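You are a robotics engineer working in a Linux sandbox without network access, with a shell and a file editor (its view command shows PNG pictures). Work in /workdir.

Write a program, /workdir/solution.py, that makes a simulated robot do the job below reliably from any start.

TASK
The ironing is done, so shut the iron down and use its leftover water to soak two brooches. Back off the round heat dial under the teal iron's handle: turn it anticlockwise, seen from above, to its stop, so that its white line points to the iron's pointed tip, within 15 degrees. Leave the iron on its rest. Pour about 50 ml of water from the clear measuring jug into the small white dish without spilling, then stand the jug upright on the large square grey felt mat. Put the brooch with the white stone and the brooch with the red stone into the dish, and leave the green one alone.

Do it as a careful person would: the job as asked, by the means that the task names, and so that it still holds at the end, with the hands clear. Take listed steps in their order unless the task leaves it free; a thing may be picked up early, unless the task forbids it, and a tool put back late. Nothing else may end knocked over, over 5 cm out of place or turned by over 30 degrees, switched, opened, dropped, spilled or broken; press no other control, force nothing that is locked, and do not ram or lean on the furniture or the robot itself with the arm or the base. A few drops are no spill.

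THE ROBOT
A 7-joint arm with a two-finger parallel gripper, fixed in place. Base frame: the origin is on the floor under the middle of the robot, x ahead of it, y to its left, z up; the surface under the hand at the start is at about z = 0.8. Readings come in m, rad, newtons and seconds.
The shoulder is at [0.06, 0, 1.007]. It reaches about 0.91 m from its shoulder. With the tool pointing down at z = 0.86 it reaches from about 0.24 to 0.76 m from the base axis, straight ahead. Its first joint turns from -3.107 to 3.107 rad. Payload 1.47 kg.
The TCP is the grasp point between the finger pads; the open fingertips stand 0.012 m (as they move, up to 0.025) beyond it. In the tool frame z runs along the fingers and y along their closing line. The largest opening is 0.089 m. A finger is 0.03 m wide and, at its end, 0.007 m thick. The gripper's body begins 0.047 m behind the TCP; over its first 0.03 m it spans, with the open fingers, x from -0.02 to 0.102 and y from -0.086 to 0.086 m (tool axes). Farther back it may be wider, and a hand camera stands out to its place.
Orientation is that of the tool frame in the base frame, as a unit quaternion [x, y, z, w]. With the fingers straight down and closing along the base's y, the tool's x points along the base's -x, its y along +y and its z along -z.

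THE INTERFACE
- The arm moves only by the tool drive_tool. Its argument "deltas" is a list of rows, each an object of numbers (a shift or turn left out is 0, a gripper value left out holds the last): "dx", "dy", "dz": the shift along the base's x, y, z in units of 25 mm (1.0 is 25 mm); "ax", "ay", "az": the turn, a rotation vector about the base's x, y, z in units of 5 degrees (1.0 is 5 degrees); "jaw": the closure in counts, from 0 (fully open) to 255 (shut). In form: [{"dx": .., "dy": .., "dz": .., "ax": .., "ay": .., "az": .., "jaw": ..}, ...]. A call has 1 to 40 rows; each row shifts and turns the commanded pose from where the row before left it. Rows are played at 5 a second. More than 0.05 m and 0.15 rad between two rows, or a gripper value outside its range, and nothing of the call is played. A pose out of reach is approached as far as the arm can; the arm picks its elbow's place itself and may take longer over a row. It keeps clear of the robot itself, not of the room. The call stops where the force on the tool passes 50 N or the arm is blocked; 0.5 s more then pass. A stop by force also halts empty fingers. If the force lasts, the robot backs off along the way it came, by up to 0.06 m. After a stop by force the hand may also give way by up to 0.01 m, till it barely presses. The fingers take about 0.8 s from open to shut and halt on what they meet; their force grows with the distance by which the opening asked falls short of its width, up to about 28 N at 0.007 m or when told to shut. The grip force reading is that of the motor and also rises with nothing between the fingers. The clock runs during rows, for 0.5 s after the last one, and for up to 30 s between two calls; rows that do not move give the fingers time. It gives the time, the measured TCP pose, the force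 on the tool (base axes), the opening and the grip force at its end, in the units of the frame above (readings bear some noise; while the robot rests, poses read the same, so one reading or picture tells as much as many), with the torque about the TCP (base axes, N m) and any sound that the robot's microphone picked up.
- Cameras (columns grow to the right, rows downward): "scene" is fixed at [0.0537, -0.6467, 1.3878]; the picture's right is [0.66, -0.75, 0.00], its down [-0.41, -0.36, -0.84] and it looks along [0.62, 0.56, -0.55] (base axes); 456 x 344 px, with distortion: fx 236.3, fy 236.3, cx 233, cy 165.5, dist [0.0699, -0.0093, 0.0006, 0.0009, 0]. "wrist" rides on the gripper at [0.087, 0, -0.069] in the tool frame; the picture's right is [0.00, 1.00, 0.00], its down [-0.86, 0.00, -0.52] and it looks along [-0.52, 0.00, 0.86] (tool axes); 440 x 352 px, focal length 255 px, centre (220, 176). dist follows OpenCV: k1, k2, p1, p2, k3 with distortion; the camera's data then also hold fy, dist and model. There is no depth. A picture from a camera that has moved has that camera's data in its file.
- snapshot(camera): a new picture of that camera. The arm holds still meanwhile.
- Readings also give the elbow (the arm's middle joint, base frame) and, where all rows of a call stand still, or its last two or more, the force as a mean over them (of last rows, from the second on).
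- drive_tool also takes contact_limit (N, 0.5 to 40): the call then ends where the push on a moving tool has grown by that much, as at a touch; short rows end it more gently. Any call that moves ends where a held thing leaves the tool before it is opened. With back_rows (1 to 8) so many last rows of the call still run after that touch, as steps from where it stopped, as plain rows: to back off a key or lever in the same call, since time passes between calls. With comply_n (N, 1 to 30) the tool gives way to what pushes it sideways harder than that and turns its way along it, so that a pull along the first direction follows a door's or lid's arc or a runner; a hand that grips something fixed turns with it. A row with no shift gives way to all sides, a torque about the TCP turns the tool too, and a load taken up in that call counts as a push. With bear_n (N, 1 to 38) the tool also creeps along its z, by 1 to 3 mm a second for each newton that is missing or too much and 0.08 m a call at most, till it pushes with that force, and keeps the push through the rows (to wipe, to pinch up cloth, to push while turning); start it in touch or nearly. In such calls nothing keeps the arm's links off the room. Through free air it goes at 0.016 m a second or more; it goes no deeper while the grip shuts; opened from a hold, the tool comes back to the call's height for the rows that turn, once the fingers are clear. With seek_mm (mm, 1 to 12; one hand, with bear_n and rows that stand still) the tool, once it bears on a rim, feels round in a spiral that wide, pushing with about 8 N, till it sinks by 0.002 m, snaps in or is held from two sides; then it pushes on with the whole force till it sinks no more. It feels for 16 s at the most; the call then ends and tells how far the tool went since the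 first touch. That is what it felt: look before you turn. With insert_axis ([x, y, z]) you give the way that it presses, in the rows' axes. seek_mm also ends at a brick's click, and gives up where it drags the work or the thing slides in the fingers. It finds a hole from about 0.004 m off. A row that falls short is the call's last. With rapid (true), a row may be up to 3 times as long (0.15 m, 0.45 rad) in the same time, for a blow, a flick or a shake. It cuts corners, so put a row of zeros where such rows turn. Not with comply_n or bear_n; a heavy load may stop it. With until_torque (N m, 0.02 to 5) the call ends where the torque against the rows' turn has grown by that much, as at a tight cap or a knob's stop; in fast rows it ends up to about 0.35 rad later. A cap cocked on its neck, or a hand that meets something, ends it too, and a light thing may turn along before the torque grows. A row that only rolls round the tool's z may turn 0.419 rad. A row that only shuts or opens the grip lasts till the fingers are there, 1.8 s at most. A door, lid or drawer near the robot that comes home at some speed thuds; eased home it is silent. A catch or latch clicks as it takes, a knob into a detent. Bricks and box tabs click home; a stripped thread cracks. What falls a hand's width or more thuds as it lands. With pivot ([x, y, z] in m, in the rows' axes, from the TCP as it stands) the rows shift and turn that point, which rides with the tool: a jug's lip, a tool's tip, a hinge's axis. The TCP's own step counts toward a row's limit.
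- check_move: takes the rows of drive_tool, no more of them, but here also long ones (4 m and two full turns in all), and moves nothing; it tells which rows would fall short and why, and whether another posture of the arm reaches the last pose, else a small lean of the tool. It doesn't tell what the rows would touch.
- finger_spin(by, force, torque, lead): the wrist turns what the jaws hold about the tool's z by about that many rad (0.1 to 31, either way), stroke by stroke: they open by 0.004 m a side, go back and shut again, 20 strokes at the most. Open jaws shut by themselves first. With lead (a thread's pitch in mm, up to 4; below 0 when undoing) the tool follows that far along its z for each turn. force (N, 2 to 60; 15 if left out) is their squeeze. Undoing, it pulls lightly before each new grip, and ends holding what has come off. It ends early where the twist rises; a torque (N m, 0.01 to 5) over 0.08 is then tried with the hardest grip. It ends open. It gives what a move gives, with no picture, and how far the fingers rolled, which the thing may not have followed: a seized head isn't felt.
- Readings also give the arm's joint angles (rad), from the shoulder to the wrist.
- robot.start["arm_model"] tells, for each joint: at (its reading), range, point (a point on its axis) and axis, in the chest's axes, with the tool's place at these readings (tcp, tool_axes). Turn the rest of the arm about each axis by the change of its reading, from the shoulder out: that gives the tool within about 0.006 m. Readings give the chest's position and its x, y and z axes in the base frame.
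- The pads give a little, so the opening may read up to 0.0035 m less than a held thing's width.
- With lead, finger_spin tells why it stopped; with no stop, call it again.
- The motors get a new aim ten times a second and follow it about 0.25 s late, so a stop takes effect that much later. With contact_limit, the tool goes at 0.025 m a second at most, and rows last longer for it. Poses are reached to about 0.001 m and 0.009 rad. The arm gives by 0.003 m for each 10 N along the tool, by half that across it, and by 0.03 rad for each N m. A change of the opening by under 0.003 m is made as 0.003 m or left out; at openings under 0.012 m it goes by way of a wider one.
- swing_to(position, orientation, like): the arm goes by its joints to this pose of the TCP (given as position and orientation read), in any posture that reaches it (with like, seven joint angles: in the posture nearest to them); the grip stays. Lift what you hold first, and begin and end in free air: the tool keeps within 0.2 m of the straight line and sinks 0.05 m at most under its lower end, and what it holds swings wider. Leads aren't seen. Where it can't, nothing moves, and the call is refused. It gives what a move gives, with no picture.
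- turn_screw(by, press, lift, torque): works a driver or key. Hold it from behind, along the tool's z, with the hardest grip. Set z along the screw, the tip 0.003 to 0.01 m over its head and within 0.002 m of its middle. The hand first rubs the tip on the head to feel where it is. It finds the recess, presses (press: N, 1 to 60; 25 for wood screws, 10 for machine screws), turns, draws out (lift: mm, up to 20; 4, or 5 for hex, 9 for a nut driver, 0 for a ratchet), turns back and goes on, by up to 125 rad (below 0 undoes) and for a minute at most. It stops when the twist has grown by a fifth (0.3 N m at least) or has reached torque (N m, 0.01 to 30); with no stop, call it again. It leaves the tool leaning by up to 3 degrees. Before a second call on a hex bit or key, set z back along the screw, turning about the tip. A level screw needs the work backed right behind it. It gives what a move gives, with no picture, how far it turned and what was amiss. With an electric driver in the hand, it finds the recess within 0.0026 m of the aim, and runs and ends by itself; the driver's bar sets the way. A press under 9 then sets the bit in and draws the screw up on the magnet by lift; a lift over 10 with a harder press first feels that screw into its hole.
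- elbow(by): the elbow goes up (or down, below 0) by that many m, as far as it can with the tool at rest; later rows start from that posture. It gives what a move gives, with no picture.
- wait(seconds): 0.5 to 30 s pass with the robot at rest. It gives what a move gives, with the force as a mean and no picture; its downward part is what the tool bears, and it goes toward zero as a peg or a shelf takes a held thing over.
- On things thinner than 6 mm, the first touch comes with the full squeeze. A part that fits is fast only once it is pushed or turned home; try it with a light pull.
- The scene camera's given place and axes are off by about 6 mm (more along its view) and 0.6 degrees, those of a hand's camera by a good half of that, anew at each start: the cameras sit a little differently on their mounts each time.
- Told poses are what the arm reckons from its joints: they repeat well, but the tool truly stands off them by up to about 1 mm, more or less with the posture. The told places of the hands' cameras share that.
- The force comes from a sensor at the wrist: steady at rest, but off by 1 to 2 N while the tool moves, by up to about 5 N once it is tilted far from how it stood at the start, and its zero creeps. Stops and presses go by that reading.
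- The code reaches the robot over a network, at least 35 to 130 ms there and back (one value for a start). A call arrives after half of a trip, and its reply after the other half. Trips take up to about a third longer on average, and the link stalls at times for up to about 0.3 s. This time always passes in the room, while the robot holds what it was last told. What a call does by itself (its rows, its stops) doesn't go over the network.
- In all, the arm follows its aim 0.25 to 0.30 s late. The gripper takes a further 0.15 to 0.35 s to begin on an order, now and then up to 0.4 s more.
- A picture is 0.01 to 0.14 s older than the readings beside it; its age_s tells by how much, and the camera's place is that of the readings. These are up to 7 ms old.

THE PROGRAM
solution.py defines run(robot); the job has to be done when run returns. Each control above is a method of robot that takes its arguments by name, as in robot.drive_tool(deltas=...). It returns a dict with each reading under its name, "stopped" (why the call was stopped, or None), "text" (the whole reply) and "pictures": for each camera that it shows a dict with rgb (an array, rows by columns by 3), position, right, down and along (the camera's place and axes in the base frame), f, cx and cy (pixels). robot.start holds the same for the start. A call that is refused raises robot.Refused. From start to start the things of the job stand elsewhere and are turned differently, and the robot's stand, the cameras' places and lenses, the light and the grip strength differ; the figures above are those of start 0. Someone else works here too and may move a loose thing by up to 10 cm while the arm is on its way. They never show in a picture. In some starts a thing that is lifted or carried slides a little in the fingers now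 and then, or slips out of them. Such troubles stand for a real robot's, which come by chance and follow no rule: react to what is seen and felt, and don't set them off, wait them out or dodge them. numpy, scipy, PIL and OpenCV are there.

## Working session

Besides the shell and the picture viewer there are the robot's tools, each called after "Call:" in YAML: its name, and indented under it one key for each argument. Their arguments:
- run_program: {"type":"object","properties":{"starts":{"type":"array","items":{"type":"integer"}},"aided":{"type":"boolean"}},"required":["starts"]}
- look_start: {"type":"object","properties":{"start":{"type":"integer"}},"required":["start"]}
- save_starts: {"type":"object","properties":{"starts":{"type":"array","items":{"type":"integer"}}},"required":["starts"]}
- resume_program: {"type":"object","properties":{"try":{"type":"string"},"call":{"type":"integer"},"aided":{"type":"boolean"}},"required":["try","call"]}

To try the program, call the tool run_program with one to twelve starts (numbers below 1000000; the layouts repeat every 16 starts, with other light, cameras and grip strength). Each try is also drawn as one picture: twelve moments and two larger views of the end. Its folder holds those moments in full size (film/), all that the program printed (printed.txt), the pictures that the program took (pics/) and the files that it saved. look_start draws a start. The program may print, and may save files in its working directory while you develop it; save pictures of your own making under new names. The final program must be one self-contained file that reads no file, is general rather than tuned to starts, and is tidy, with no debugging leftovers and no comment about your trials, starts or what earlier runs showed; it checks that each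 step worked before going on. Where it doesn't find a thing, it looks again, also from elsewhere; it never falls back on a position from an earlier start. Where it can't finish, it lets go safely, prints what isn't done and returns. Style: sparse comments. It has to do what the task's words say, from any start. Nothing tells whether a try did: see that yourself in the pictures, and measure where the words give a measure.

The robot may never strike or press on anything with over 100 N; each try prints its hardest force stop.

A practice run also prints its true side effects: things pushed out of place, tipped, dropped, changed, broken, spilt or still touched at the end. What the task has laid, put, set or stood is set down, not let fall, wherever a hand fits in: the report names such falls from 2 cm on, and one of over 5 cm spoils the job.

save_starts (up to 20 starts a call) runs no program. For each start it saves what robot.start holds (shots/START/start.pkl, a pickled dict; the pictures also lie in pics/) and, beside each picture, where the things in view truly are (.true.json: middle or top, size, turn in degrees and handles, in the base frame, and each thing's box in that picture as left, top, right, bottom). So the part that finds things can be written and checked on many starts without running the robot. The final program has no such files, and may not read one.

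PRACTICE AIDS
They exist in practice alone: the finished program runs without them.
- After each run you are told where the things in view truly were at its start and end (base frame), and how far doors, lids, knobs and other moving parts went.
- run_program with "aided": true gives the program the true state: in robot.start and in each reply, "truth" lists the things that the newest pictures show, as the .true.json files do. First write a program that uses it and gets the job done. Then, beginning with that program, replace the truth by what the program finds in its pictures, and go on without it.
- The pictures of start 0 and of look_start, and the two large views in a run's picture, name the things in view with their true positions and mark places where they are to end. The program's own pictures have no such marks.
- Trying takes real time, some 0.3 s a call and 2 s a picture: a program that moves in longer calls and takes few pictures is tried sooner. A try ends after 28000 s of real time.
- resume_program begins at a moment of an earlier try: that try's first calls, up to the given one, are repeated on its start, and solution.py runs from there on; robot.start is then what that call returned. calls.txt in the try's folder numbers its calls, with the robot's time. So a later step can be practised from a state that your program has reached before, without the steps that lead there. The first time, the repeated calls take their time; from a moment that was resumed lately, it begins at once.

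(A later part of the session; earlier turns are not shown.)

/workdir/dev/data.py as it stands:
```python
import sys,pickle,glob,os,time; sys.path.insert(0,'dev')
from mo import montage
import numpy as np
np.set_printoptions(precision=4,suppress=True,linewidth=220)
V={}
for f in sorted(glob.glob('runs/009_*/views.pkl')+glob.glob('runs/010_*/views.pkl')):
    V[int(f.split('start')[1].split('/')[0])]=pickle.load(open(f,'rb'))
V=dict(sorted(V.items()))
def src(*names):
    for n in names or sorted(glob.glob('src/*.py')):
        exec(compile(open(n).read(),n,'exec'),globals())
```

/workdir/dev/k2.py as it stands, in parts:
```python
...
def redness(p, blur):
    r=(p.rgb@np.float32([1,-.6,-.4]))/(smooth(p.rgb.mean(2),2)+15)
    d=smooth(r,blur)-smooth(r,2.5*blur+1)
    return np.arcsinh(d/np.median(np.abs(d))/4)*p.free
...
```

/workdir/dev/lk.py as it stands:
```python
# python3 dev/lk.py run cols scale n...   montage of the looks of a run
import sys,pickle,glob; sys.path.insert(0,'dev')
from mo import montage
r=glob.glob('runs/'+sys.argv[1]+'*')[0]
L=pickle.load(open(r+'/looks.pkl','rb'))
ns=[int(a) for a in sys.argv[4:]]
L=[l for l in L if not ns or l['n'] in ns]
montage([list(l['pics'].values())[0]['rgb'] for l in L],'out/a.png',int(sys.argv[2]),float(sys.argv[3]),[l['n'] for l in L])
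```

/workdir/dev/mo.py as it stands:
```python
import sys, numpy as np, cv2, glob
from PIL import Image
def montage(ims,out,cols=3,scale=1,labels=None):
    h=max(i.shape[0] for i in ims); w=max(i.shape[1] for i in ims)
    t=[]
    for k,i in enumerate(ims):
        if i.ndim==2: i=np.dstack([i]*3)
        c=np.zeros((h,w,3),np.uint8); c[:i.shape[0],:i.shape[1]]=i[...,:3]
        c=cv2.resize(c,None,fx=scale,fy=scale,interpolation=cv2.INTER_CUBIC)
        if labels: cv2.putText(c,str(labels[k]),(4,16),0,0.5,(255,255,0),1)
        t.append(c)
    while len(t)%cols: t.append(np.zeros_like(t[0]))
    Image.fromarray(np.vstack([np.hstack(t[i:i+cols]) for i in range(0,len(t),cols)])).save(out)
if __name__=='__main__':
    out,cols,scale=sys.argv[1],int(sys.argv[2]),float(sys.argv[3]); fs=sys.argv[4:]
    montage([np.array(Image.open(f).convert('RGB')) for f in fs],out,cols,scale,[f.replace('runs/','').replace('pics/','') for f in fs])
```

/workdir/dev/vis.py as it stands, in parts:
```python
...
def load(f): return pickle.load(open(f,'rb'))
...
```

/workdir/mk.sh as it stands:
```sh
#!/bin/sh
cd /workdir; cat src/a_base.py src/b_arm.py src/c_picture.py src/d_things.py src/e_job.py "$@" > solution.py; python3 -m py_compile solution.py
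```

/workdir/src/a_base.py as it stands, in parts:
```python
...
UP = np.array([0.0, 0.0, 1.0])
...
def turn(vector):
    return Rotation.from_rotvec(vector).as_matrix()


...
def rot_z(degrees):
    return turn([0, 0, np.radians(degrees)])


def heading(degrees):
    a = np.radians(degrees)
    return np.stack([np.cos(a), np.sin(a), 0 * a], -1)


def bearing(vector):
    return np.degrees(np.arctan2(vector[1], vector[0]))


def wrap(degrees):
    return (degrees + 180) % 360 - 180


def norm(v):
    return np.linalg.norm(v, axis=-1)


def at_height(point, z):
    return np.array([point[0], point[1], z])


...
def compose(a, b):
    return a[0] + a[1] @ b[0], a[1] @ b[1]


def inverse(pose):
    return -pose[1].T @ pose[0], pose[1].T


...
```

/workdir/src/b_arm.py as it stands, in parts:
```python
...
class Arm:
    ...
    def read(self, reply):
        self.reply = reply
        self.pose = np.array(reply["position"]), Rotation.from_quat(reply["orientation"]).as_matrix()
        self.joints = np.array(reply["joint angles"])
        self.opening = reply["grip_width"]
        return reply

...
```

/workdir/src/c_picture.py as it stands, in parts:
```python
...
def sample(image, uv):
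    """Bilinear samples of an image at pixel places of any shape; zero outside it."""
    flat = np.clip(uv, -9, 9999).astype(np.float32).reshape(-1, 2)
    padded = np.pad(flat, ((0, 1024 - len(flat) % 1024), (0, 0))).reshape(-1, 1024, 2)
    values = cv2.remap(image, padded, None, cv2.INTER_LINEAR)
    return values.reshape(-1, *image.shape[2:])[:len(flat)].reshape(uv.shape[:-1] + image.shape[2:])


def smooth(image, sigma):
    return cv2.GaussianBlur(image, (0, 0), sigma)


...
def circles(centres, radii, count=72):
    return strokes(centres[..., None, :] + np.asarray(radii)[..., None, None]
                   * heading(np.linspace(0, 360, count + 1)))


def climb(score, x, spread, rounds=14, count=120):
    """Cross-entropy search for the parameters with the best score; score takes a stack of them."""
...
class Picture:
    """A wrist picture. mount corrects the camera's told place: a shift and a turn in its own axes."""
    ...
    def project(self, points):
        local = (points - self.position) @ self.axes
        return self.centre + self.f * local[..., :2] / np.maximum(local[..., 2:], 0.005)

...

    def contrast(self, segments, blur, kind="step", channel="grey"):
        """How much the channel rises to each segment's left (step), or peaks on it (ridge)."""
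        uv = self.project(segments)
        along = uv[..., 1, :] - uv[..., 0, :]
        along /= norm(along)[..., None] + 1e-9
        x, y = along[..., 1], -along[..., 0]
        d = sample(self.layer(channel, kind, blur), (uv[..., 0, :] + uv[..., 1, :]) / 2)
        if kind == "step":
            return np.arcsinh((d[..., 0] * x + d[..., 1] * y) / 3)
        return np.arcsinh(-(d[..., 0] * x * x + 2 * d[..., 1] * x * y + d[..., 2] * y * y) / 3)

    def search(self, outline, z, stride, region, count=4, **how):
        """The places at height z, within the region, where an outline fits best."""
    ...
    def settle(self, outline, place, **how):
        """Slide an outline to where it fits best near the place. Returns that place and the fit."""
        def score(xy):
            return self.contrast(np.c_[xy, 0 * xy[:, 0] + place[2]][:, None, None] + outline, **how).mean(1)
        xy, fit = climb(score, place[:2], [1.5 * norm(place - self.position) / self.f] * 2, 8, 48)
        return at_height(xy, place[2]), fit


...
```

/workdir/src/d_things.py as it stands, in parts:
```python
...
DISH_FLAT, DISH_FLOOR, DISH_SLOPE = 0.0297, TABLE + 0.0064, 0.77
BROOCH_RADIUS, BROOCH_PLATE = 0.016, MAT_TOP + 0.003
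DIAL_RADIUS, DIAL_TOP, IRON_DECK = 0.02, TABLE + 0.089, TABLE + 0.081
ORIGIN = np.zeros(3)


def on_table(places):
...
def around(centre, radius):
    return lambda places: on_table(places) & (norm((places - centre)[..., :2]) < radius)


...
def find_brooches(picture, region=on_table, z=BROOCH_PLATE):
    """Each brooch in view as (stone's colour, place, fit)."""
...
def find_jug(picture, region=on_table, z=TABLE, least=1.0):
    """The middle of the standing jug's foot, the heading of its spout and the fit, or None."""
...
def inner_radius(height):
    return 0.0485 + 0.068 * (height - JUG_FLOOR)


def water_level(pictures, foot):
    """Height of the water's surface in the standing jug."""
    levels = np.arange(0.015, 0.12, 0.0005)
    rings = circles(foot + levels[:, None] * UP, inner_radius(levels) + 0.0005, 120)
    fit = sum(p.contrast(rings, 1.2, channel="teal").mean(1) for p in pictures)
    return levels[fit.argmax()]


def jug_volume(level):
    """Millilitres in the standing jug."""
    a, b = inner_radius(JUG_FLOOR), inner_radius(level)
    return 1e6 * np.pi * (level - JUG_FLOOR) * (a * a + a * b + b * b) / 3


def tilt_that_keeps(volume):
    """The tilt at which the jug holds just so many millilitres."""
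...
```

View /workdir/out/a.png

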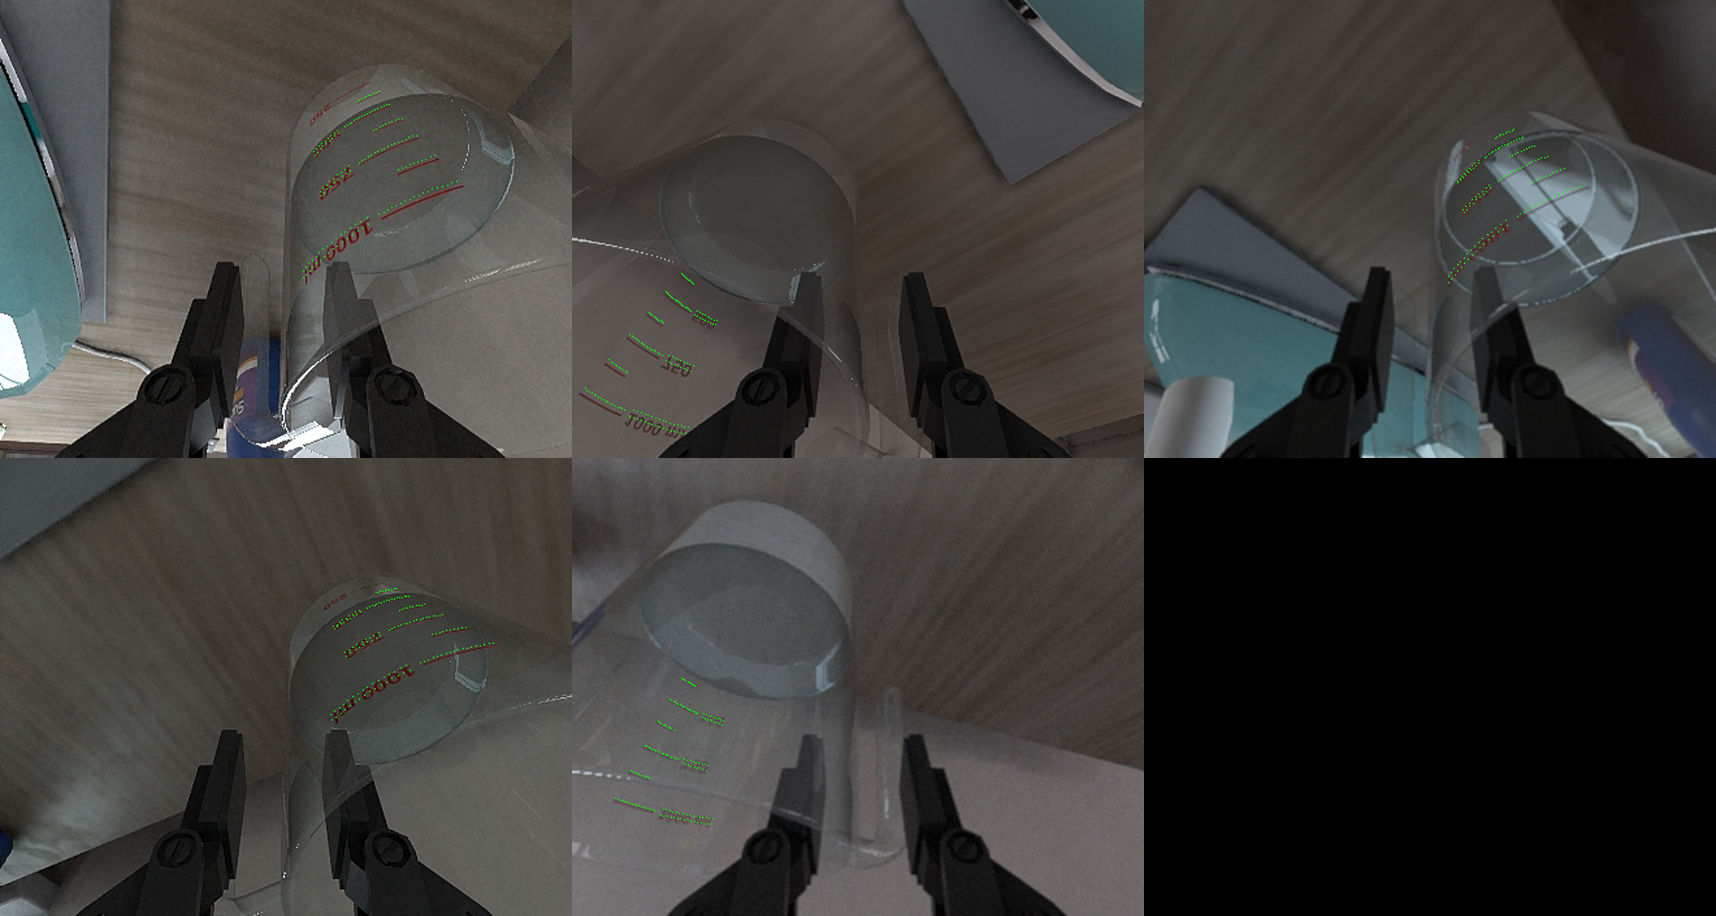

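```bash
cd /workdir && cat > dev/k3.py <<'E'
exec(open('dev/data.py').read()); src()
vs=np.arange(100,500.); ts=np.array([tilt_that_keeps(v) for v in vs])
for s,lv,obs in ((1,.0545,[(57.07,34.9),(57.98,58.4)]),(3,.047,[(59.5,32),(60.45,53.8)]),(4,.054,[(57.25,31.7),(58.1,51.9)]),(8,.0475,[(59.9,38.2),(60.65,60)]),(9,.0495,[(57.85,0),(58.9,28.2),(58.7,34.9),(61.2,76.7)])):
    V=jug_volume(lv)
    print(s,round(V),[(round(V-np.interp(-t,-ts,vs),1),o) for t,o in obs], round(1/(tilt_that_keeps(V-40)-tilt_that_keeps(V-39)),1))
E
python3 dev/k3.py; python3 dev/lk.py 015_start9 4 1.0 92 102 112 122 89 99 109 119; cat runs/015_start9/printed.txt | tail -5
```

```text
1 383 [(np.float64(33.0), 34.9), (np.float64(53.2), 58.4)] 22.3
3 321 [(np.float64(23.4), 32), (np.float64(43.2), 53.8)] 20.8
4 379 [(np.float64(32.8), 31.7), (np.float64(51.6), 51.9)] 22.1
8 325 [(np.float64(35.9), 38.2), (np.float64(51.5), 60)] 20.8
9 341 [(np.float64(8.4), 0), (np.float64(31.3), 28.2), (np.float64(27.0), 34.9), (np.float64(79.3), 76.7)] 21.3
calls 169 time 347.5
```

View /workdir/out/a.png

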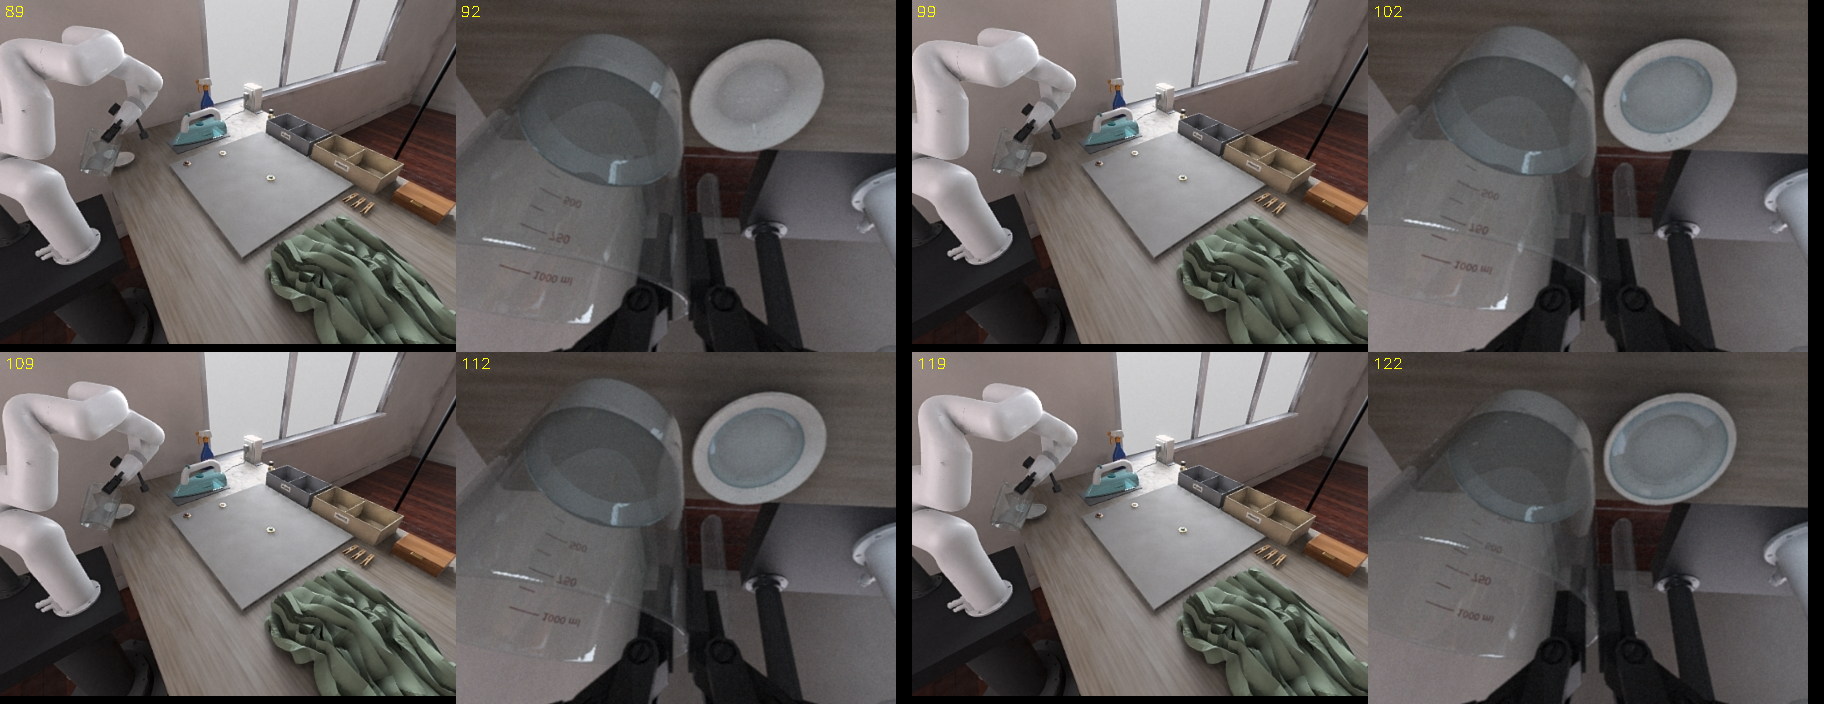

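```bash
cd /workdir && python3 - <<'E'
import re
s=open('src/d_things.py').read()
new='''

def on_wall(angles, heights):
    angles, heights = (grid.ravel() for grid in np.meshgrid(angles, heights))
    return (inner_radius(heights) + 0.003)[:, None] * heading(angles) + heights[:, None] * UP


def scale_marks():
    """The jug's red ticks and figures from 375 ml up, as points in its frame with weights."""
    parts = []
    for count, z in enumerate((0.0548, 0.0694, 0.0835, 0.097, 0.1102, 0.1229), 3):
        parts.append(on_wall(np.arange(73.0, 83 if count % 2 else 91), [z]))
        if count % 2 == 0:
            parts.append(on_wall(np.arange(93, 116 if count == 8 else 106, 1.5), [z - 0.0013, z + 0.0013]))
    return np.vstack(parts), np.ones(sum(map(len, parts)))


def learn_marks(picture, jug):
    """The pattern that the scale makes in this picture, as points in the jug's frame with weights."""
    points = on_wall(np.arange(66, 122, 0.25), np.arange(0.015, 0.132, 0.00025))
    uv = picture.project(jug[0] + points @ jug[1].T)
    single = np.unique(np.round(uv) @ [1, 4096], return_index=True)[1]
    weights = sample(picture.redness(0.9), uv[single])
    strong = np.argsort(-np.maximum(weights, -0.8 * weights))[:1200]
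    return points[single[strong]], weights[strong]


# How far the jug may be off its expected pose: roll, sag and twist at the pinch and spin about
# its axis in degrees; shift outwards and upwards in millimetres.
STANDING = np.array([0.03, 0.03, 3.0, 3.0, 3.0, 0.5])
HELD = np.array([3.0, 1.0, 2.0, 3.0, 1.5, 8.0])


def fit_marks(picture, marks, jug, pinched, play, blur):
    """The pose near the expected one at which the jug's marks fit the picture best, and the fit."""
    (points, weights), frame = marks, rot_z(bearing(pinched))
    layers = {b: picture.redness(b) for b in (2.0, blur)}

    def changes(x):
        tilts = turn(np.radians(x[:, :3]) @ frame.T)
        shifts = 1e-3 * (x[:, 4:5] * frame[:, 0] + x[:, 5:6] * UP)
        return pinched - tilts @ pinched + shifts, tilts @ turn(np.radians(x[:, 3:4]) * UP)

    def pixels(x, chosen):
        shifts, turns = changes(x)
        return picture.project(jug[0] + (points[chosen] @ np.swapaxes(turns, 1, 2) + shifts[:, None]) @ jug[1].T)

    def score(x, chosen, b):
        fit = sample(layers[b], pixels(x, chosen)) @ weights[chosen] / np.abs(weights[chosen]).sum()
        return fit - LAMBDA * np.log1p(np.square(SHARP * x / play).sum(1))

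    few = np.flatnonzero(weights > 0)[:600:1 + len(weights) // 500]
    trials = np.vstack([np.zeros(6), np.random.default_rng(1).normal(size=(4000, 6)) * play])
    x = max((climb(lambda x: score(x, few, 2.0), trial, np.minimum(play, 1.5), 8, 100)
             for trial in trials[np.argsort(-score(trials, few, 2.0))[:4]]), key=lambda f: f[1])[0]
    in_view = sample(smooth(picture.free, 2), pixels(x[None], slice(None))[0]) > 0.97
    if in_view.mean() < 0.3:
        return jug, 0.0
    x, fit = max((climb(lambda x: score(x, in_view, blur), start, np.minimum(play, 0.7), 24, 80)
                  for start in (x, np.zeros(6))), key=lambda f: f[1])
    return compose(jug, tuple(part[0] for part in changes(x[None]))), fit


def water_level('''
s=s.replace("\n\ndef water_level(",new,1)
s=s.replace("ORIGIN = np.zeros(3)\n","ORIGIN = np.zeros(3)\nLAMBDA, SHARP = 0.02, 6\n")
open('src/d_things.py','w').write(s)
s=open('src/c_picture.py').read()
s=s.replace('''    def contrast(self''','''    def redness(self, blur):
        """How much redder each pixel is than its surroundings."""
        red = self.rgb @ np.float32([1, -0.6, -0.4]) / (smooth(self.rgb.mean(2), 2) + 15)
        red = smooth(red, blur) - smooth(red, 2.5 * blur + 1)
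        return np.arcsinh(red / (4 * np.median(np.abs(red)) + 1e-9)) * self.free

    def contrast(self''',1)
open('src/c_picture.py','w').write(s)
E
cat > dev/k4.py <<'E'
exec(open('dev/data.py').read()); src()
def loadrun(r):
    L=pickle.load(open(f'runs/{r}/looks.pkl','rb')); return [l for l in L if 'wrist' in l['pics']]
P=lambda l: Picture(l['pics']['wrist'],l['mount'],l['opening'])
def tj(l): return next((t for t in l['truth'] if t['name']=='measuring jug'),None)
def tpose(T,z): return at_height(np.array(T['centre'])-0.0148*heading(T['yaw']),z),rot_z(T['yaw']+180)
if __name__=='__main__':
  for s in (1,3,4,8,9):
    L=loadrun(f'015_start{s}'); i=[k for k,l in enumerate(L) if l['hold'] is not None and l['opening']<0.01]; i0=i[1] if s==9 else i[0]
    hold0=L[i0]['hold']; 
    for k,z in ((i0-3,.8),(i0-2,.8),(i[-1]+1,.812)):
        p=P(L[k]); T=tj(L[k]); jug=tpose(T,z); j,f=fit_marks(p,scale_marks(),jug,hold0[0],STANDING,1.5)
        neg=[fit_marks(p,scale_marks(),(jug[0]+.07*heading(a),jug[1]),hold0[0],STANDING,1.5)[1] for a in range(0,360,90)]
        r=find_jug(p,around(jug[0],.14),z,0)
        print(s,L[k]['n'],round(f,2),np.round((j[0]-jug[0])*1e3,1),round(wrap(bearing(j[1][:,0])-T['yaw']-180),1),'neg',np.round(neg,2),'rim',round(r[2],2),np.round((r[0]-jug[0])*1e3,1)[:2],round(wrap(r[1]-T['yaw']-180),1))
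    for LAMBDA,SHARP in ((0.003,1),(0.02,6),(0.04,6)):
        l=L[i0-2]; p=P(l); jug=compose(l['pose'],inverse(hold0)); jug=(at_height(jug[0],.8),rot_z(bearing(jug[1][:,0])))
        marks=learn_marks(p,jug); hold=compose(inverse(jug),l['pose']); out=[]
        for l in L[i0-1:i[-1]+1]:
            (foot,ax),f=fit_marks(P(l),marks,compose(l['pose'],inverse(hold)),hold[0],HELD,0.9); hold=compose(inverse((foot,ax)),l['pose'])
            pt=np.degrees(np.arctan2(-ax[2,0],ax[2,2])); n=compose(l['pose'],inverse(hold0))[1]; pn=np.degrees(np.arctan2(-n[2,0],n[2,2]))
            out.append(f'{pt-pn:.2f}'+'*'*int(pn>20))
        print('   ',LAMBDA,' '.join(out))
    LAMBDA,SHARP=0.02,6
    for l in L[i[-1]+1:]:
        if l['dish'] is not None and norm((l['pose'][0]-l['dish'])[:2])<0.04 and l['hold'] is None:
            print('    soak',l['n'],[(c,np.round(q-l['dish'],3),round(f,2)) for c,q,f in find_brooches(P(l),around(l['dish'],0.06),DISH_FLOOR+0.004)])
E
python3 dev/k4.py
```

```text
1 51 1.85 [-1.1 -0.5 -0. ] -3.1 neg [0.09 0.09 0.   0.25] rim 0.93 [-1.2 -1.4] -0.2
1 55 2.4 [-1.3 -0.8  0.4] -2.8 neg [0.21 0.23 0.   0.21] rim 0.41 [ 1.9 -0.4] -8.2
1 95 1.9 [ 2.2  0.7 -0.1] -3.6 neg [0.04 0.   0.04 0.14] rim 0.74 [1.9 1.9] -0.9
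    0.003 -0.03 0.12 1.16 0.96* 1.01* 1.14 0.94* 1.06* 1.08 3.02
    0.02 -0.06 -0.03 1.12 1.06* 0.97* 0.99 0.92* 0.91* 1.03 2.92
    0.04 -0.09 -0.09 1.03 1.03* 0.98* 0.95 0.90* 0.88* 0.96 2.86
    soak 117 [('white', array([-0.008, -0.014, -0.014]), 1.28)]
    soak 134 [('white', array([-0.008, -0.016, -0.014]), 1.19)]
3 87 1.74 [ 0.9 -1.6  0. ] -3.8 neg [0.03 0.18 0.   0.42] rim 1.4 [ 0.5 -1.8] -0.7
3 91 2.07 [ 0.9 -3.7  1.1] -4.0 neg [0.1  0.23 0.   0.18] rim 0.28 [-1.2 -2.6] -28.5
3 128 1.73 [1.5 0.5 0.1] -3.8 neg [0.18 0.26 0.23 0.24] rim 0.74 [0.9 1. ] -0.3
    0.003 0.27 0.84 0.78 0.59* 0.61* 0.66 0.47* 0.78* 0.63 0.57
    0.02 0.17 0.74 0.83 0.69* 0.69* 0.59 0.60* 0.59* 0.61 0.57
    0.04 0.02 0.63 0.67 0.60* 0.63* 0.56 0.58* 0.57* 0.58 0.58
    soak 149 [('white', array([-0.016,  0.003, -0.014]), 2.1)]
    soak 166 [('white', array([-0.018,  0.003, -0.014]), 2.04)]
4 51 1.03 [-0.4  0.4 -0. ] -3.8 neg [ 0.12  0.1  -0.    0.17] rim 1.88 [0.  0.6] -0.1
4 55 1.73 [-0.6  1.2  0.3] -3.1 neg [ 0.35  0.01 -0.    0.  ] rim 0.3 [-0.5 -2.1] 28.8
4 92 1.24 [ 1.7  0.2 -0. ] -3.7 neg [0.02 0.07 0.01 0.12] rim 0.63 [1.3 1.3] 7.6
    0.003 -0.01 0.78 0.96 0.80* 0.69* 0.96 0.76* 0.85* 1.00 0.99
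    0.02 -0.05 0.72 0.75 0.80* 0.80* 0.79 0.79* 0.88* 0.84 0.84
    0.04 -0.09 0.63 0.64 0.69* 0.74* 0.73 0.75* 0.83* 0.80 0.78
    soak 132 []
    soak 149 [('white', array([-0.014, -0.009, -0.014]), 1.45), ('red', array([ 0.014,  0.006, -0.014]), 1.37)]
8 53 1.4 [-0.8  0.2 -0.1] -3.8 neg [0.04 0.08 0.03 0.  ] rim 0.69 [-1.2 -1. ] 2.2
8 57 2.37 [-1.5  0.1  0.2] -3.5 neg [0.11 0.09 0.   0.  ] rim 0.09 [ 43.9 -35.9] 159.4
8 94 1.46 [-0.   0.4 -0.1] -4.0 neg [ 0.    0.07  0.16 -0.01] rim 0.75 [-0.   2.7] -2.6
    0.003 0.14 1.29 1.38 1.00* 0.99* 1.25 1.07* 0.94* 1.16 1.22
    0.02 0.09 1.21 1.32 1.26* 1.23* 1.17 1.14* 1.08* 1.03 1.24
    0.04 0.01 0.93 1.21 1.20* 1.19* 1.15 1.12* 1.09* 1.03 1.23
    soak 115 [('white', array([-0.015,  0.005, -0.014]), 1.77)]
    soak 132 [('white', array([-0.017,  0.006, -0.014]), 1.56), ('red', array([ 0.015, -0.004, -0.014]), 1.28)]
9 70 1.43 [-0.9 -4.8 -0.2] -4.9 neg [0.06 0.02 0.06 0.19] rim 0.64 [-1.  -3.3] -2.9
9 74 1.26 [-1.6 -5.1 -0.1] -5.1 neg [0.   0.2  0.   0.12] rim 0.14 [-11.1  -4.8] -26.8
9 130 1.38 [ 2.8 -1.6 -0.1] -3.2 neg [ 0.25  0.23  0.05 -0.01] rim 0.67 [   6.9 -140.5] 157.6
    0.003 0.01 -0.04 0.00 0.06* -0.26* -0.21 -0.26* -0.29* -1.19 -1.57* -1.52* -1.27 -0.00* 0.15* 1.43 1.62
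    0.02 0.19 0.23 0.27 0.26* 0.30* 0.39 0.32* 0.32* -0.34 -0.63* -0.65* -0.35 0.45* 0.48* 1.77 2.00
    0.04 0.17 0.19 0.22 0.13* 0.13* 0.26 0.14* 0.14* -0.21 -0.54* -0.54* -0.24 -0.34* -0.25* 0.28 2.27
    soak 151 []
    soak 168 [('white', array([-0.01 , -0.016, -0.014]), 1.26)]
```

```bash
cd /workdir && python3 - <<'E'
s=open('src/d_things.py').read()
s=s.replace("LAMBDA, SHARP = 0.02, 6\n","").replace("fit - LAMBDA * np.log1p(np.square(SHARP * x / play).sum(1))","fit - 0.003 * np.square(x / play).sum(1)")
s=s.replace("np.arange(73.0, 83 if count % 2 else 91)","np.arange(69.5, 80 if count % 2 else 88)").replace("np.arange(93, 116 if count == 8 else 106, 1.5)","np.arange(89.5, 113 if count == 8 else 103, 1.5)").replace("np.arange(66, 122, 0.25)","np.arange(63, 119, 0.25)")
open('src/d_things.py','w').write(s)
E
cat > dev/k5.py <<'E'
exec(open('dev/k4.py').read().split("if __name__")[0])
ims=[]
for s in (1,3,4,8,9):
    L=loadrun(f'015_start{s}')
    for l in L:
        if l['dish'] is not None and norm((l['pose'][0]-l['dish'])[:2])<0.04 and l['opening']>0.02:
            p=P(l); out=[]
            for place in p.search(circles(ORIGIN, BROOCH_RADIUS, 16), DISH_FLOOR+0.005, 2, around(l['dish'],0.04), 4, blur=1.8, channel="gold"):
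                q,f=p.settle(circles(ORIGIN, BROOCH_RADIUS, 40),place,blur=1.2,channel='gold'); out.append((np.round((q-l['dish'])[:2]*1e3),round(f,2)))
            print(s,l['n'],l['hold'] is not None,out)
            ims.append(p.rgb.astype(np.uint8))
montage(ims,'out/a.png',4,1.0)
E
python3 dev/k5.py
```

```text
1 112 True [(array([-7., -8.]), 0.66), (array([-15., -22.]), 0.84), (array([-24.,  -6.]), 0.59), (array([-16., -11.]), 0.6)]
1 117 False [(array([ -7., -14.]), 1.39), (array([-31., -16.]), 0.6), (array([ -0., -36.]), 0.53), (array([-25., -28.]), 0.57)]
1 129 True [(array([-22., -33.]), 1.46), (array([-14., -20.]), 1.11), (array([ -7., -14.]), 0.9), (array([-20., -17.]), 0.72)]
1 134 False [(array([ -8., -15.]), 1.26), (array([ 9., 14.]), 1.15), (array([-2.,  5.]), 0.65), (array([ 9., -3.]), 0.68)]
3 144 True [(array([-15.,   1.]), 1.02), (array([-26.,  -1.]), 1.06), (array([-20., -12.]), 0.76), (array([-10.,   9.]), 0.85)]
3 149 False [(array([-16.,   3.]), 2.22), (array([-35., -10.]), 1.11), (array([-25., -18.]), 0.87), (array([-23.,  25.]), 0.85)]
3 161 True [(array([-40.,   3.]), 2.38), (array([-15.,   2.]), 2.24), (array([-27.,  -1.]), 1.63), (array([-27.,   5.]), 1.66)]
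3 166 False [(array([-17.,   3.]), 2.11), (array([15., -0.]), 1.65), (array([3., 1.]), 1.09), (array([-37., -10.]), 1.05)]
4 127 True [(array([-12.,  -8.]), 0.92), (array([-24., -10.]), 0.98), (array([-22.,   3.]), 0.69), (array([ -4., -15.]), 0.73)]
4 132 False [(array([-14.,  -8.]), 2.01), (array([-13., -31.]), 0.89), (array([-28., -20.]), 0.82), (array([-36.,  -3.]), 0.74)]
4 144 True [(array([-34., -19.]), 2.2), (array([-13.,  -9.]), 1.77), (array([-23., -10.]), 1.46), (array([-33.,   4.]), 0.98)]
4 149 False [(array([-14.,  -9.]), 1.53), (array([14.,  6.]), 1.47), (array([-35., -18.]), 0.78), (array([-37.,  -5.]), 0.8)]
8 110 True [(array([-23.,   9.]), 1.27), (array([-14.,   3.]), 0.84), (array([-7.,  8.]), 0.79), (array([-37.,  12.]), 1.07)]
8 115 False [(array([-15.,   5.]), 1.87), (array([-32., -11.]), 0.75), (array([-38.,   2.]), 0.78), (array([-36.,  15.]), 0.74)]
8 127 True [(array([-15.,   4.]), 1.48), (array([-38.,  12.]), 1.78), (array([-25.,   9.]), 1.47), (array([-26.,  -9.]), 0.81)]
8 132 False [(array([-16.,   6.]), 1.63), (array([15., -5.]), 1.36), (array([ 17., -21.]), 0.65), (array([-40.,   2.]), 0.73)]
9 146 True [(array([-15., -23.]), 0.99), (array([-15., -12.]), 0.64), (array([ -5., -10.]), 0.57), (array([-29., -10.]), 0.54)]
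9 151 False [(array([ -9., -15.]), 1.32), (array([ -2., -37.]), 0.45), (array([-27., -29.]), 0.44), (array([-16., -37.]), 0.48)]
9 163 True [(array([ -9., -14.]), 1.32), (array([-19., -26.]), 1.08), (array([-32., -19.]), 0.84), (array([-20.,  -2.]), 0.57)]
9 168 False [(array([-10., -16.]), 1.32), (array([ 9., 14.]), 1.22), (array([ 7., -4.]), 0.75), (array([-2.,  5.]), 0.57)]
```

View /workdir/out/a.png

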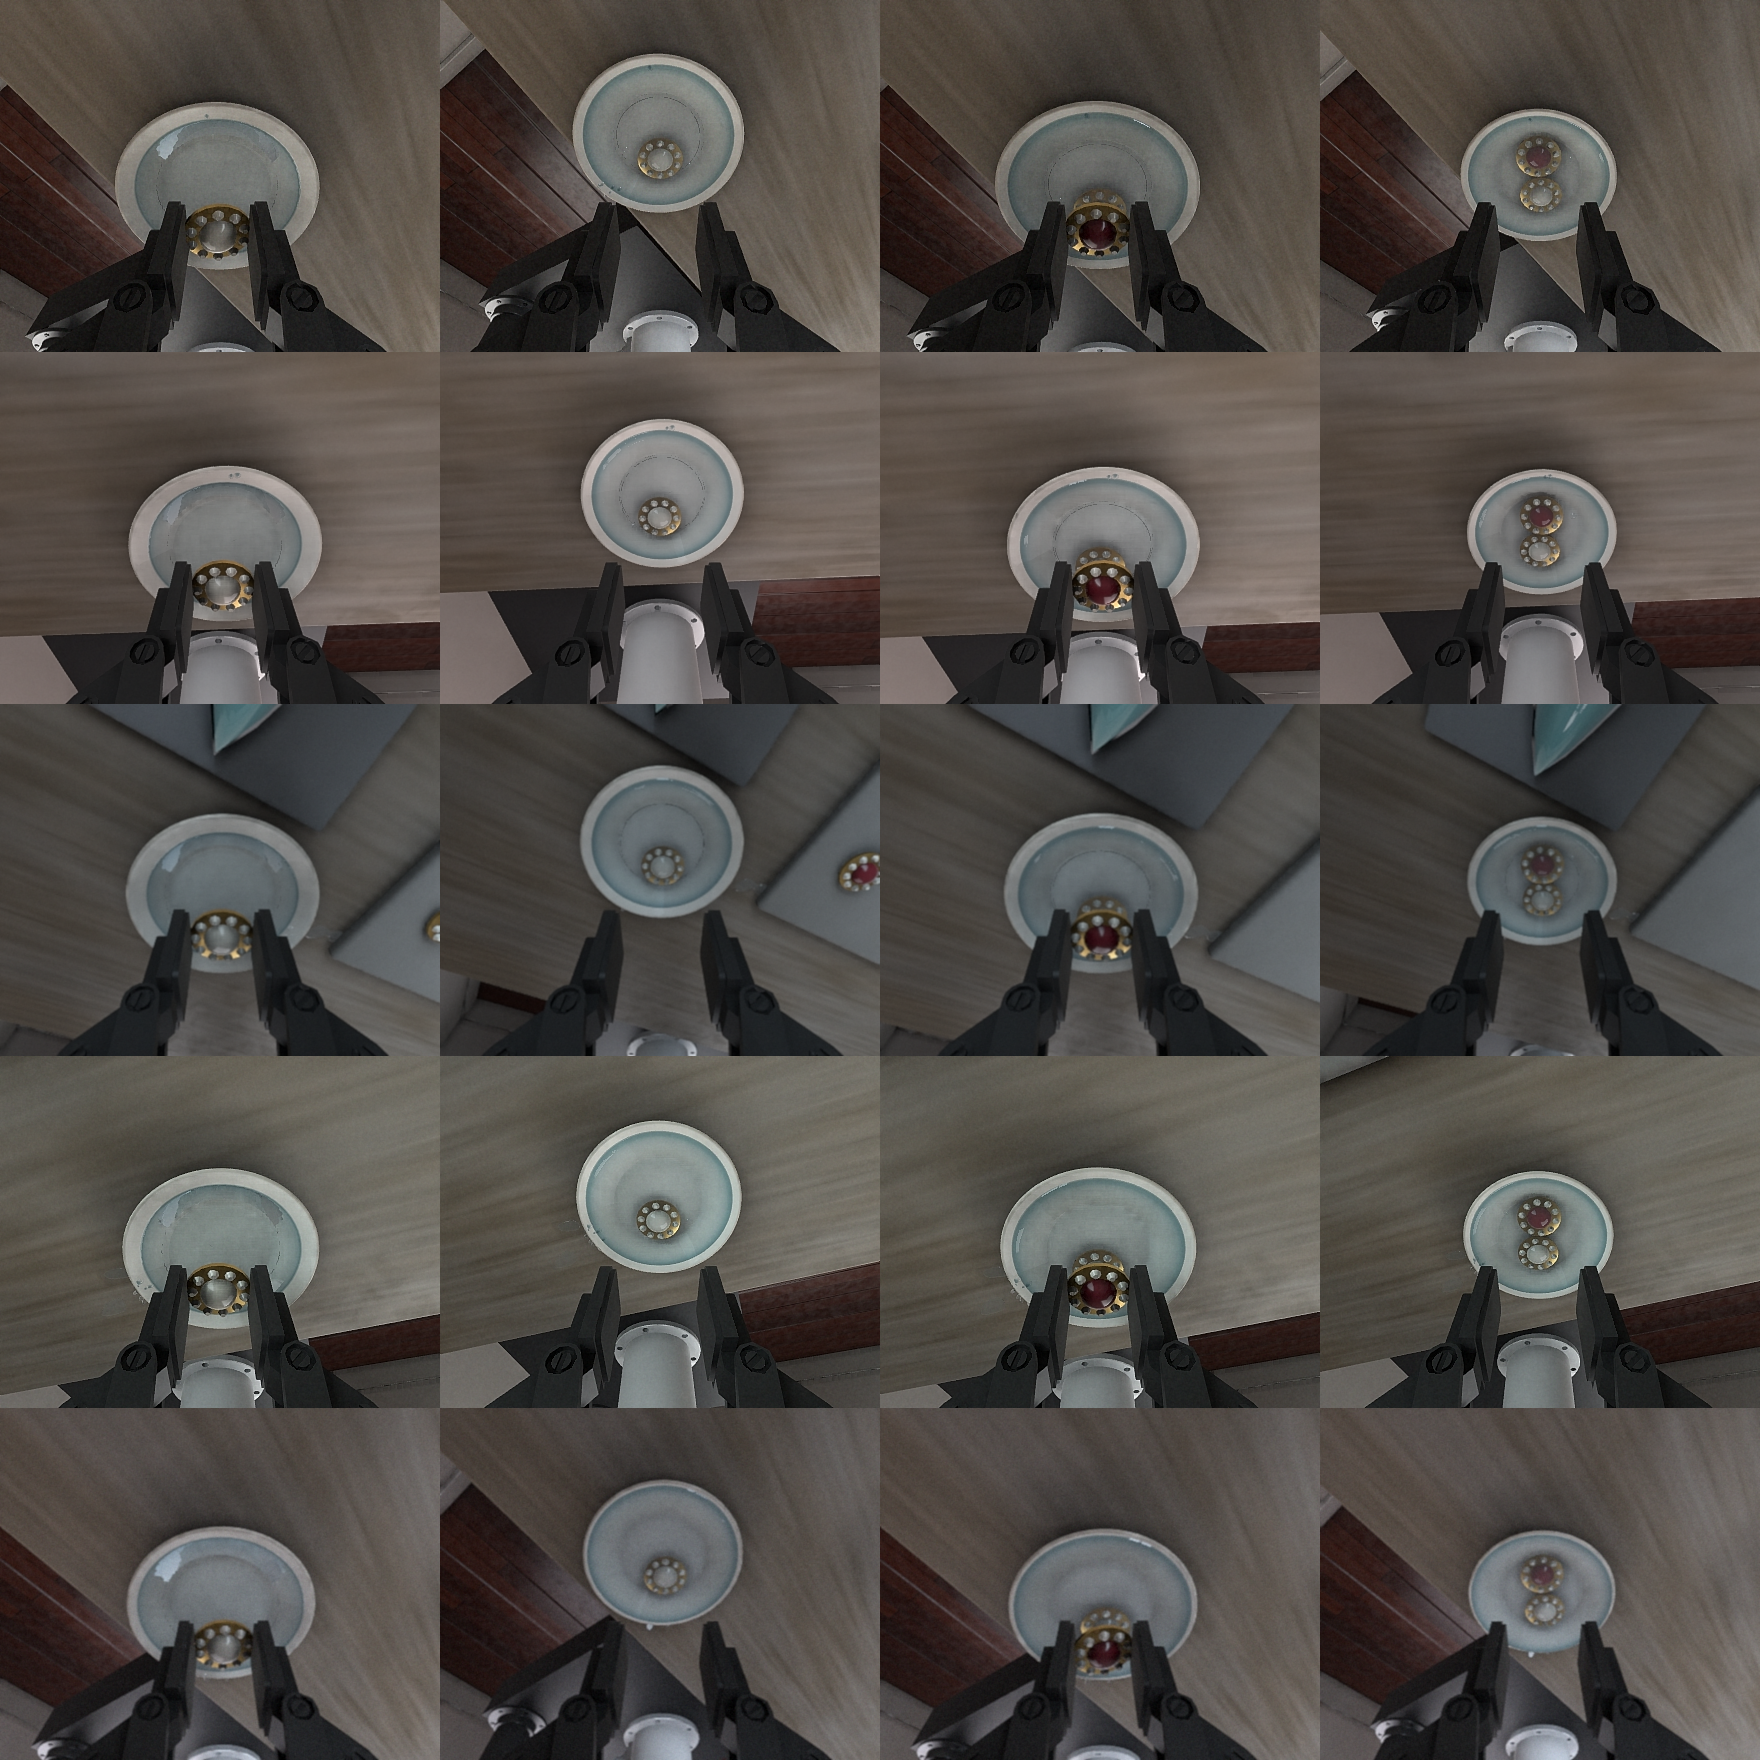

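```bash
cd /workdir && cat > dev/k6.py <<'E'
exec(open('dev/k4.py').read().split("if __name__")[0])
def level(p,jug):
    levels=np.arange(0.02,0.08,0.0001)
    rings=circles(jug[0]+levels[:,None]*jug[1][:,2],inner_radius(levels)+0.0005,120)
    best=[]
    fit=p.contrast(rings,1.2,channel='teal').mean(1)
    def sc(x): return p.contrast(circles(jug[0]+x[:,2:3]*jug[1][:,2]+np.c_[x[:,:2],0*x[:,0]],inner_radius(x[:,2])+0.0005,120),1.2,channel='teal').mean(1)
    x,f=climb(sc,[0,0,levels[fit.argmax()]],[.002,.002,.002])
    return round(jug_volume(levels[fit.argmax()])),round(fit.max(),2),round(jug_volume(x[2])),np.round(x[:2]*1e3,1),round(f,2)
for s in (1,3,4,8,9):
    L=loadrun(f'015_start{s}'); i=[k for k,l in enumerate(L) if l['hold'] is not None and l['opening']<0.01]; i0=i[1] if s==9 else i[0]
    hold0=L[i0]['hold']; l=L[i0-2]; p=P(l); jug=compose(l['pose'],inverse(hold0)); jug=(at_height(jug[0],.8),rot_z(bearing(jug[1][:,0])))
    marks=learn_marks(p,jug); hold=compose(inverse(jug),l['pose']); print('start',s,level(p,jug))
    for l in L[i0-1:i[-1]+1]:
        p=P(l); jug,f=fit_marks(p,marks,compose(l['pose'],inverse(hold)),hold[0],HELD,0.9); hold=compose(inverse(jug),l['pose'])
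        if jug[1][2,2]>.9: print('  ',l['n'],level(p,jug))
E
python3 dev/k6.py; grep -h " wait 0" runs/015_start{1,3,4,8,9}/log.txt | cut -c1-80
```

```text
start 1 (388, np.float64(0.59), 389, array([0.7, 0. ]), 0.59)
   57 (393, np.float64(0.66), 395, array([-0.3, -0.2]), 0.67)
   60 (391, np.float64(0.59), 388, array([1.1, 0.1]), 0.67)
   68 (392, np.float64(0.81), 394, array([-0.6,  0.3]), 0.83)
   78 (366, np.float64(0.89), 363, array([ 0.1, -0.5]), 0.9)
   88 (339, np.float64(0.8), 330, array([-0.9, -1.4]), 0.95)
   91 (337, np.float64(0.89), 336, array([ 0.2, -0.2]), 0.89)
start 3 (325, np.float64(1.02), 325, array([ 0.1, -0.1]), 1.02)
   93 (322, np.float64(1.16), 326, array([ 0.1, -0.4]), 1.17)
   96 (325, np.float64(1.03), 327, array([ 0.6, -0.3]), 1.09)
   99 (331, np.float64(0.98), 332, array([0.7, 0.5]), 1.04)
   109 (292, np.float64(0.99), 293, array([0.3, 0.2]), 1.01)
   119 (272, np.float64(0.98), 277, array([ 0.9, -0.1]), 1.01)
   123 (276, np.float64(1.51), 263, array([-1.1,  0.7]), 1.59)
start 4 (369, np.float64(0.85), 379, array([-1.9,  0.3]), 0.94)
   57 (378, np.float64(0.82), 349, array([3.9, 1.6]), 1.09)
   60 (381, np.float64(0.85), 396, array([-2. ,  0.1]), 1.0)
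   64 (386, np.float64(0.56), 362, array([ 0.5, -4.2]), 1.17)
   74 (361, np.float64(0.73), 331, array([ 0.5, -5.3]), 1.23)
   84 (329, np.float64(0.83), 325, array([ 0. , -0.5]), 0.84)
   87 (337, np.float64(1.16), 341, array([0.4, 0.5]), 1.22)
start 8 (337, np.float64(0.6), 330, array([0.3, 1.5]), 0.75)
   59 (335, np.float64(0.56), 366, array([ 2.4, -3.6]), 0.78)
   62 (339, np.float64(0.59), 362, array([ 1.4, -3.4]), 0.78)
   66 (341, np.float64(0.9), 334, array([-1.6,  1. ]), 1.08)
   76 (300, np.float64(0.9), 312, array([1. , 1.4]), 1.03)
   86 (286, np.float64(0.88), 276, array([-2.8,  1.5]), 1.02)
   89 (282, np.float64(0.95), 261, array([-3.5,  0.6]), 1.23)
start 9 (343, np.float64(0.65), 327, array([2.2, 1.9]), 0.9)
   76 (327, np.float64(0.77), 315, array([0.2, 3. ]), 0.92)
   79 (336, np.float64(0.81), 322, array([1.3, 2.3]), 0.99)
   82 (331, np.float64(0.87), 339, array([ 2.7, -0.4]), 1.06)
   92 (334, np.float64(0.84), 341, array([ 3.2, -0.1]), 1.02)
   102 (287, np.float64(0.58), 296, array([0., 4.]), 0.88)
   112 (299, np.float64(0.72), 313, array([ 3.6, -0.4]), 0.93)
   122 (262, np.float64(0.67), 252, array([0.5, 2.5]), 0.88)
   126 (256, np.float64(0.95), 242, array([-0.4,  2.7]), 1.37)
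 54   109    wait 0 [0.594  0.4479 0.9278] F [ 0.01  0.01 -0.14] T [-0.01  0.02 
 59   115    wait 0 [0.5946 0.4479 0.952 ] F [ 0.2   0.12 -5.75] T [-0.25 -0.08 
 74   179     wait 0 [0.1901 0.3585 0.9728] F [-0.26 -0.04 -5.1 ] T [ 0.19 -0.2 
 84   201     wait 0 [0.1901 0.3592 0.9726] F [ 0.01  0.04 -4.93] T [ 0.16 -0.19
 90   174    wait 0 [0.5425 0.3325 0.9217] F [0.03 0.36 0.16] T [-0.05  0.01  0.
 95   180    wait 0 [0.5414 0.3318 0.9464] F [-0.13  0.36 -4.93] T [-0.25  0.13 
105   204     wait 0 [ 0.3057 -0.0962  0.9688] F [ 0.06 -0.23 -4.31] T [ 0.14 -0
115   226     wait 0 [ 0.3064 -0.0949  0.9674] F [ 0.28 -0.05 -3.74] T [ 0.15 -0
 54   120    wait 0 [0.5928 0.4043 0.9224] F [-0.12  0.07 -0.05] T [ 0.01 -0.02 
 59   126    wait 0 [0.5921 0.4044 0.9465] F [-0.05  0.04 -5.51] T [-0.19  0.16 
 70   157     wait 0 [0.3612 0.2378 0.9717] F [ 0.67  0.55 -5.46] T [ 0.13 -0.01
 80   180     wait 0 [0.3631 0.2379 0.9706] F [ 0.56  0.54 -5.34] T [ 0.11 -0.01
 56   113    wait 0 [0.516  0.4237 0.9215] F [ 0.13 -0.14  0.27] T [0.01 0.02 0.
 61   119    wait 0 [0.5162 0.4235 0.9469] F [ 0.11 -0.07 -4.73] T [-0.12 -0.2  
 72   146     wait 0 [0.3481 0.0011 0.9741] F [ 1.7  -0.03 -5.32] T [-0.04  0.03
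 82   169     wait 0 [ 0.3477 -0.      0.9729] F [ 1.76 -0.05 -5.15] T [-0.03  0
 55   121    wait 0 [0.613  0.4685 0.9327] F [-0.25 -0.31  0.36] T [ 0.03 -0.05 
 60   128    wait 0 [0.613  0.4687 0.9577] F [-0.35 -0.27 -0.64] T [-0.06  0.17 
 73   152    wait 0 [0.6017 0.4615 0.932 ] F [-0.27 -0.12  0.46] T [-0.02 -0.05 
 78   158    wait 0 [0.6013 0.4612 0.9561] F [-0.13 -0.19 -4.59] T [-0.1   0.21 
 88   180     wait 0 [0.2615 0.2188 0.9756] F [-0.37  0.13 -4.38] T [ 0.07 -0.33
 98   203     wait 0 [0.2634 0.2215 0.9743] F [-0.57  0.19 -4.5 ] T [ 0.04 -0.29
108   226     wait 0 [0.2642 0.2223 0.9733] F [-0.32  0.12 -4.55] T [ 0.05 -0.26
118   250     wait 0 [0.2651 0.2239 0.9714] F [-0.44 -0.08 -4.22] T [ 0.08 -0.27
```

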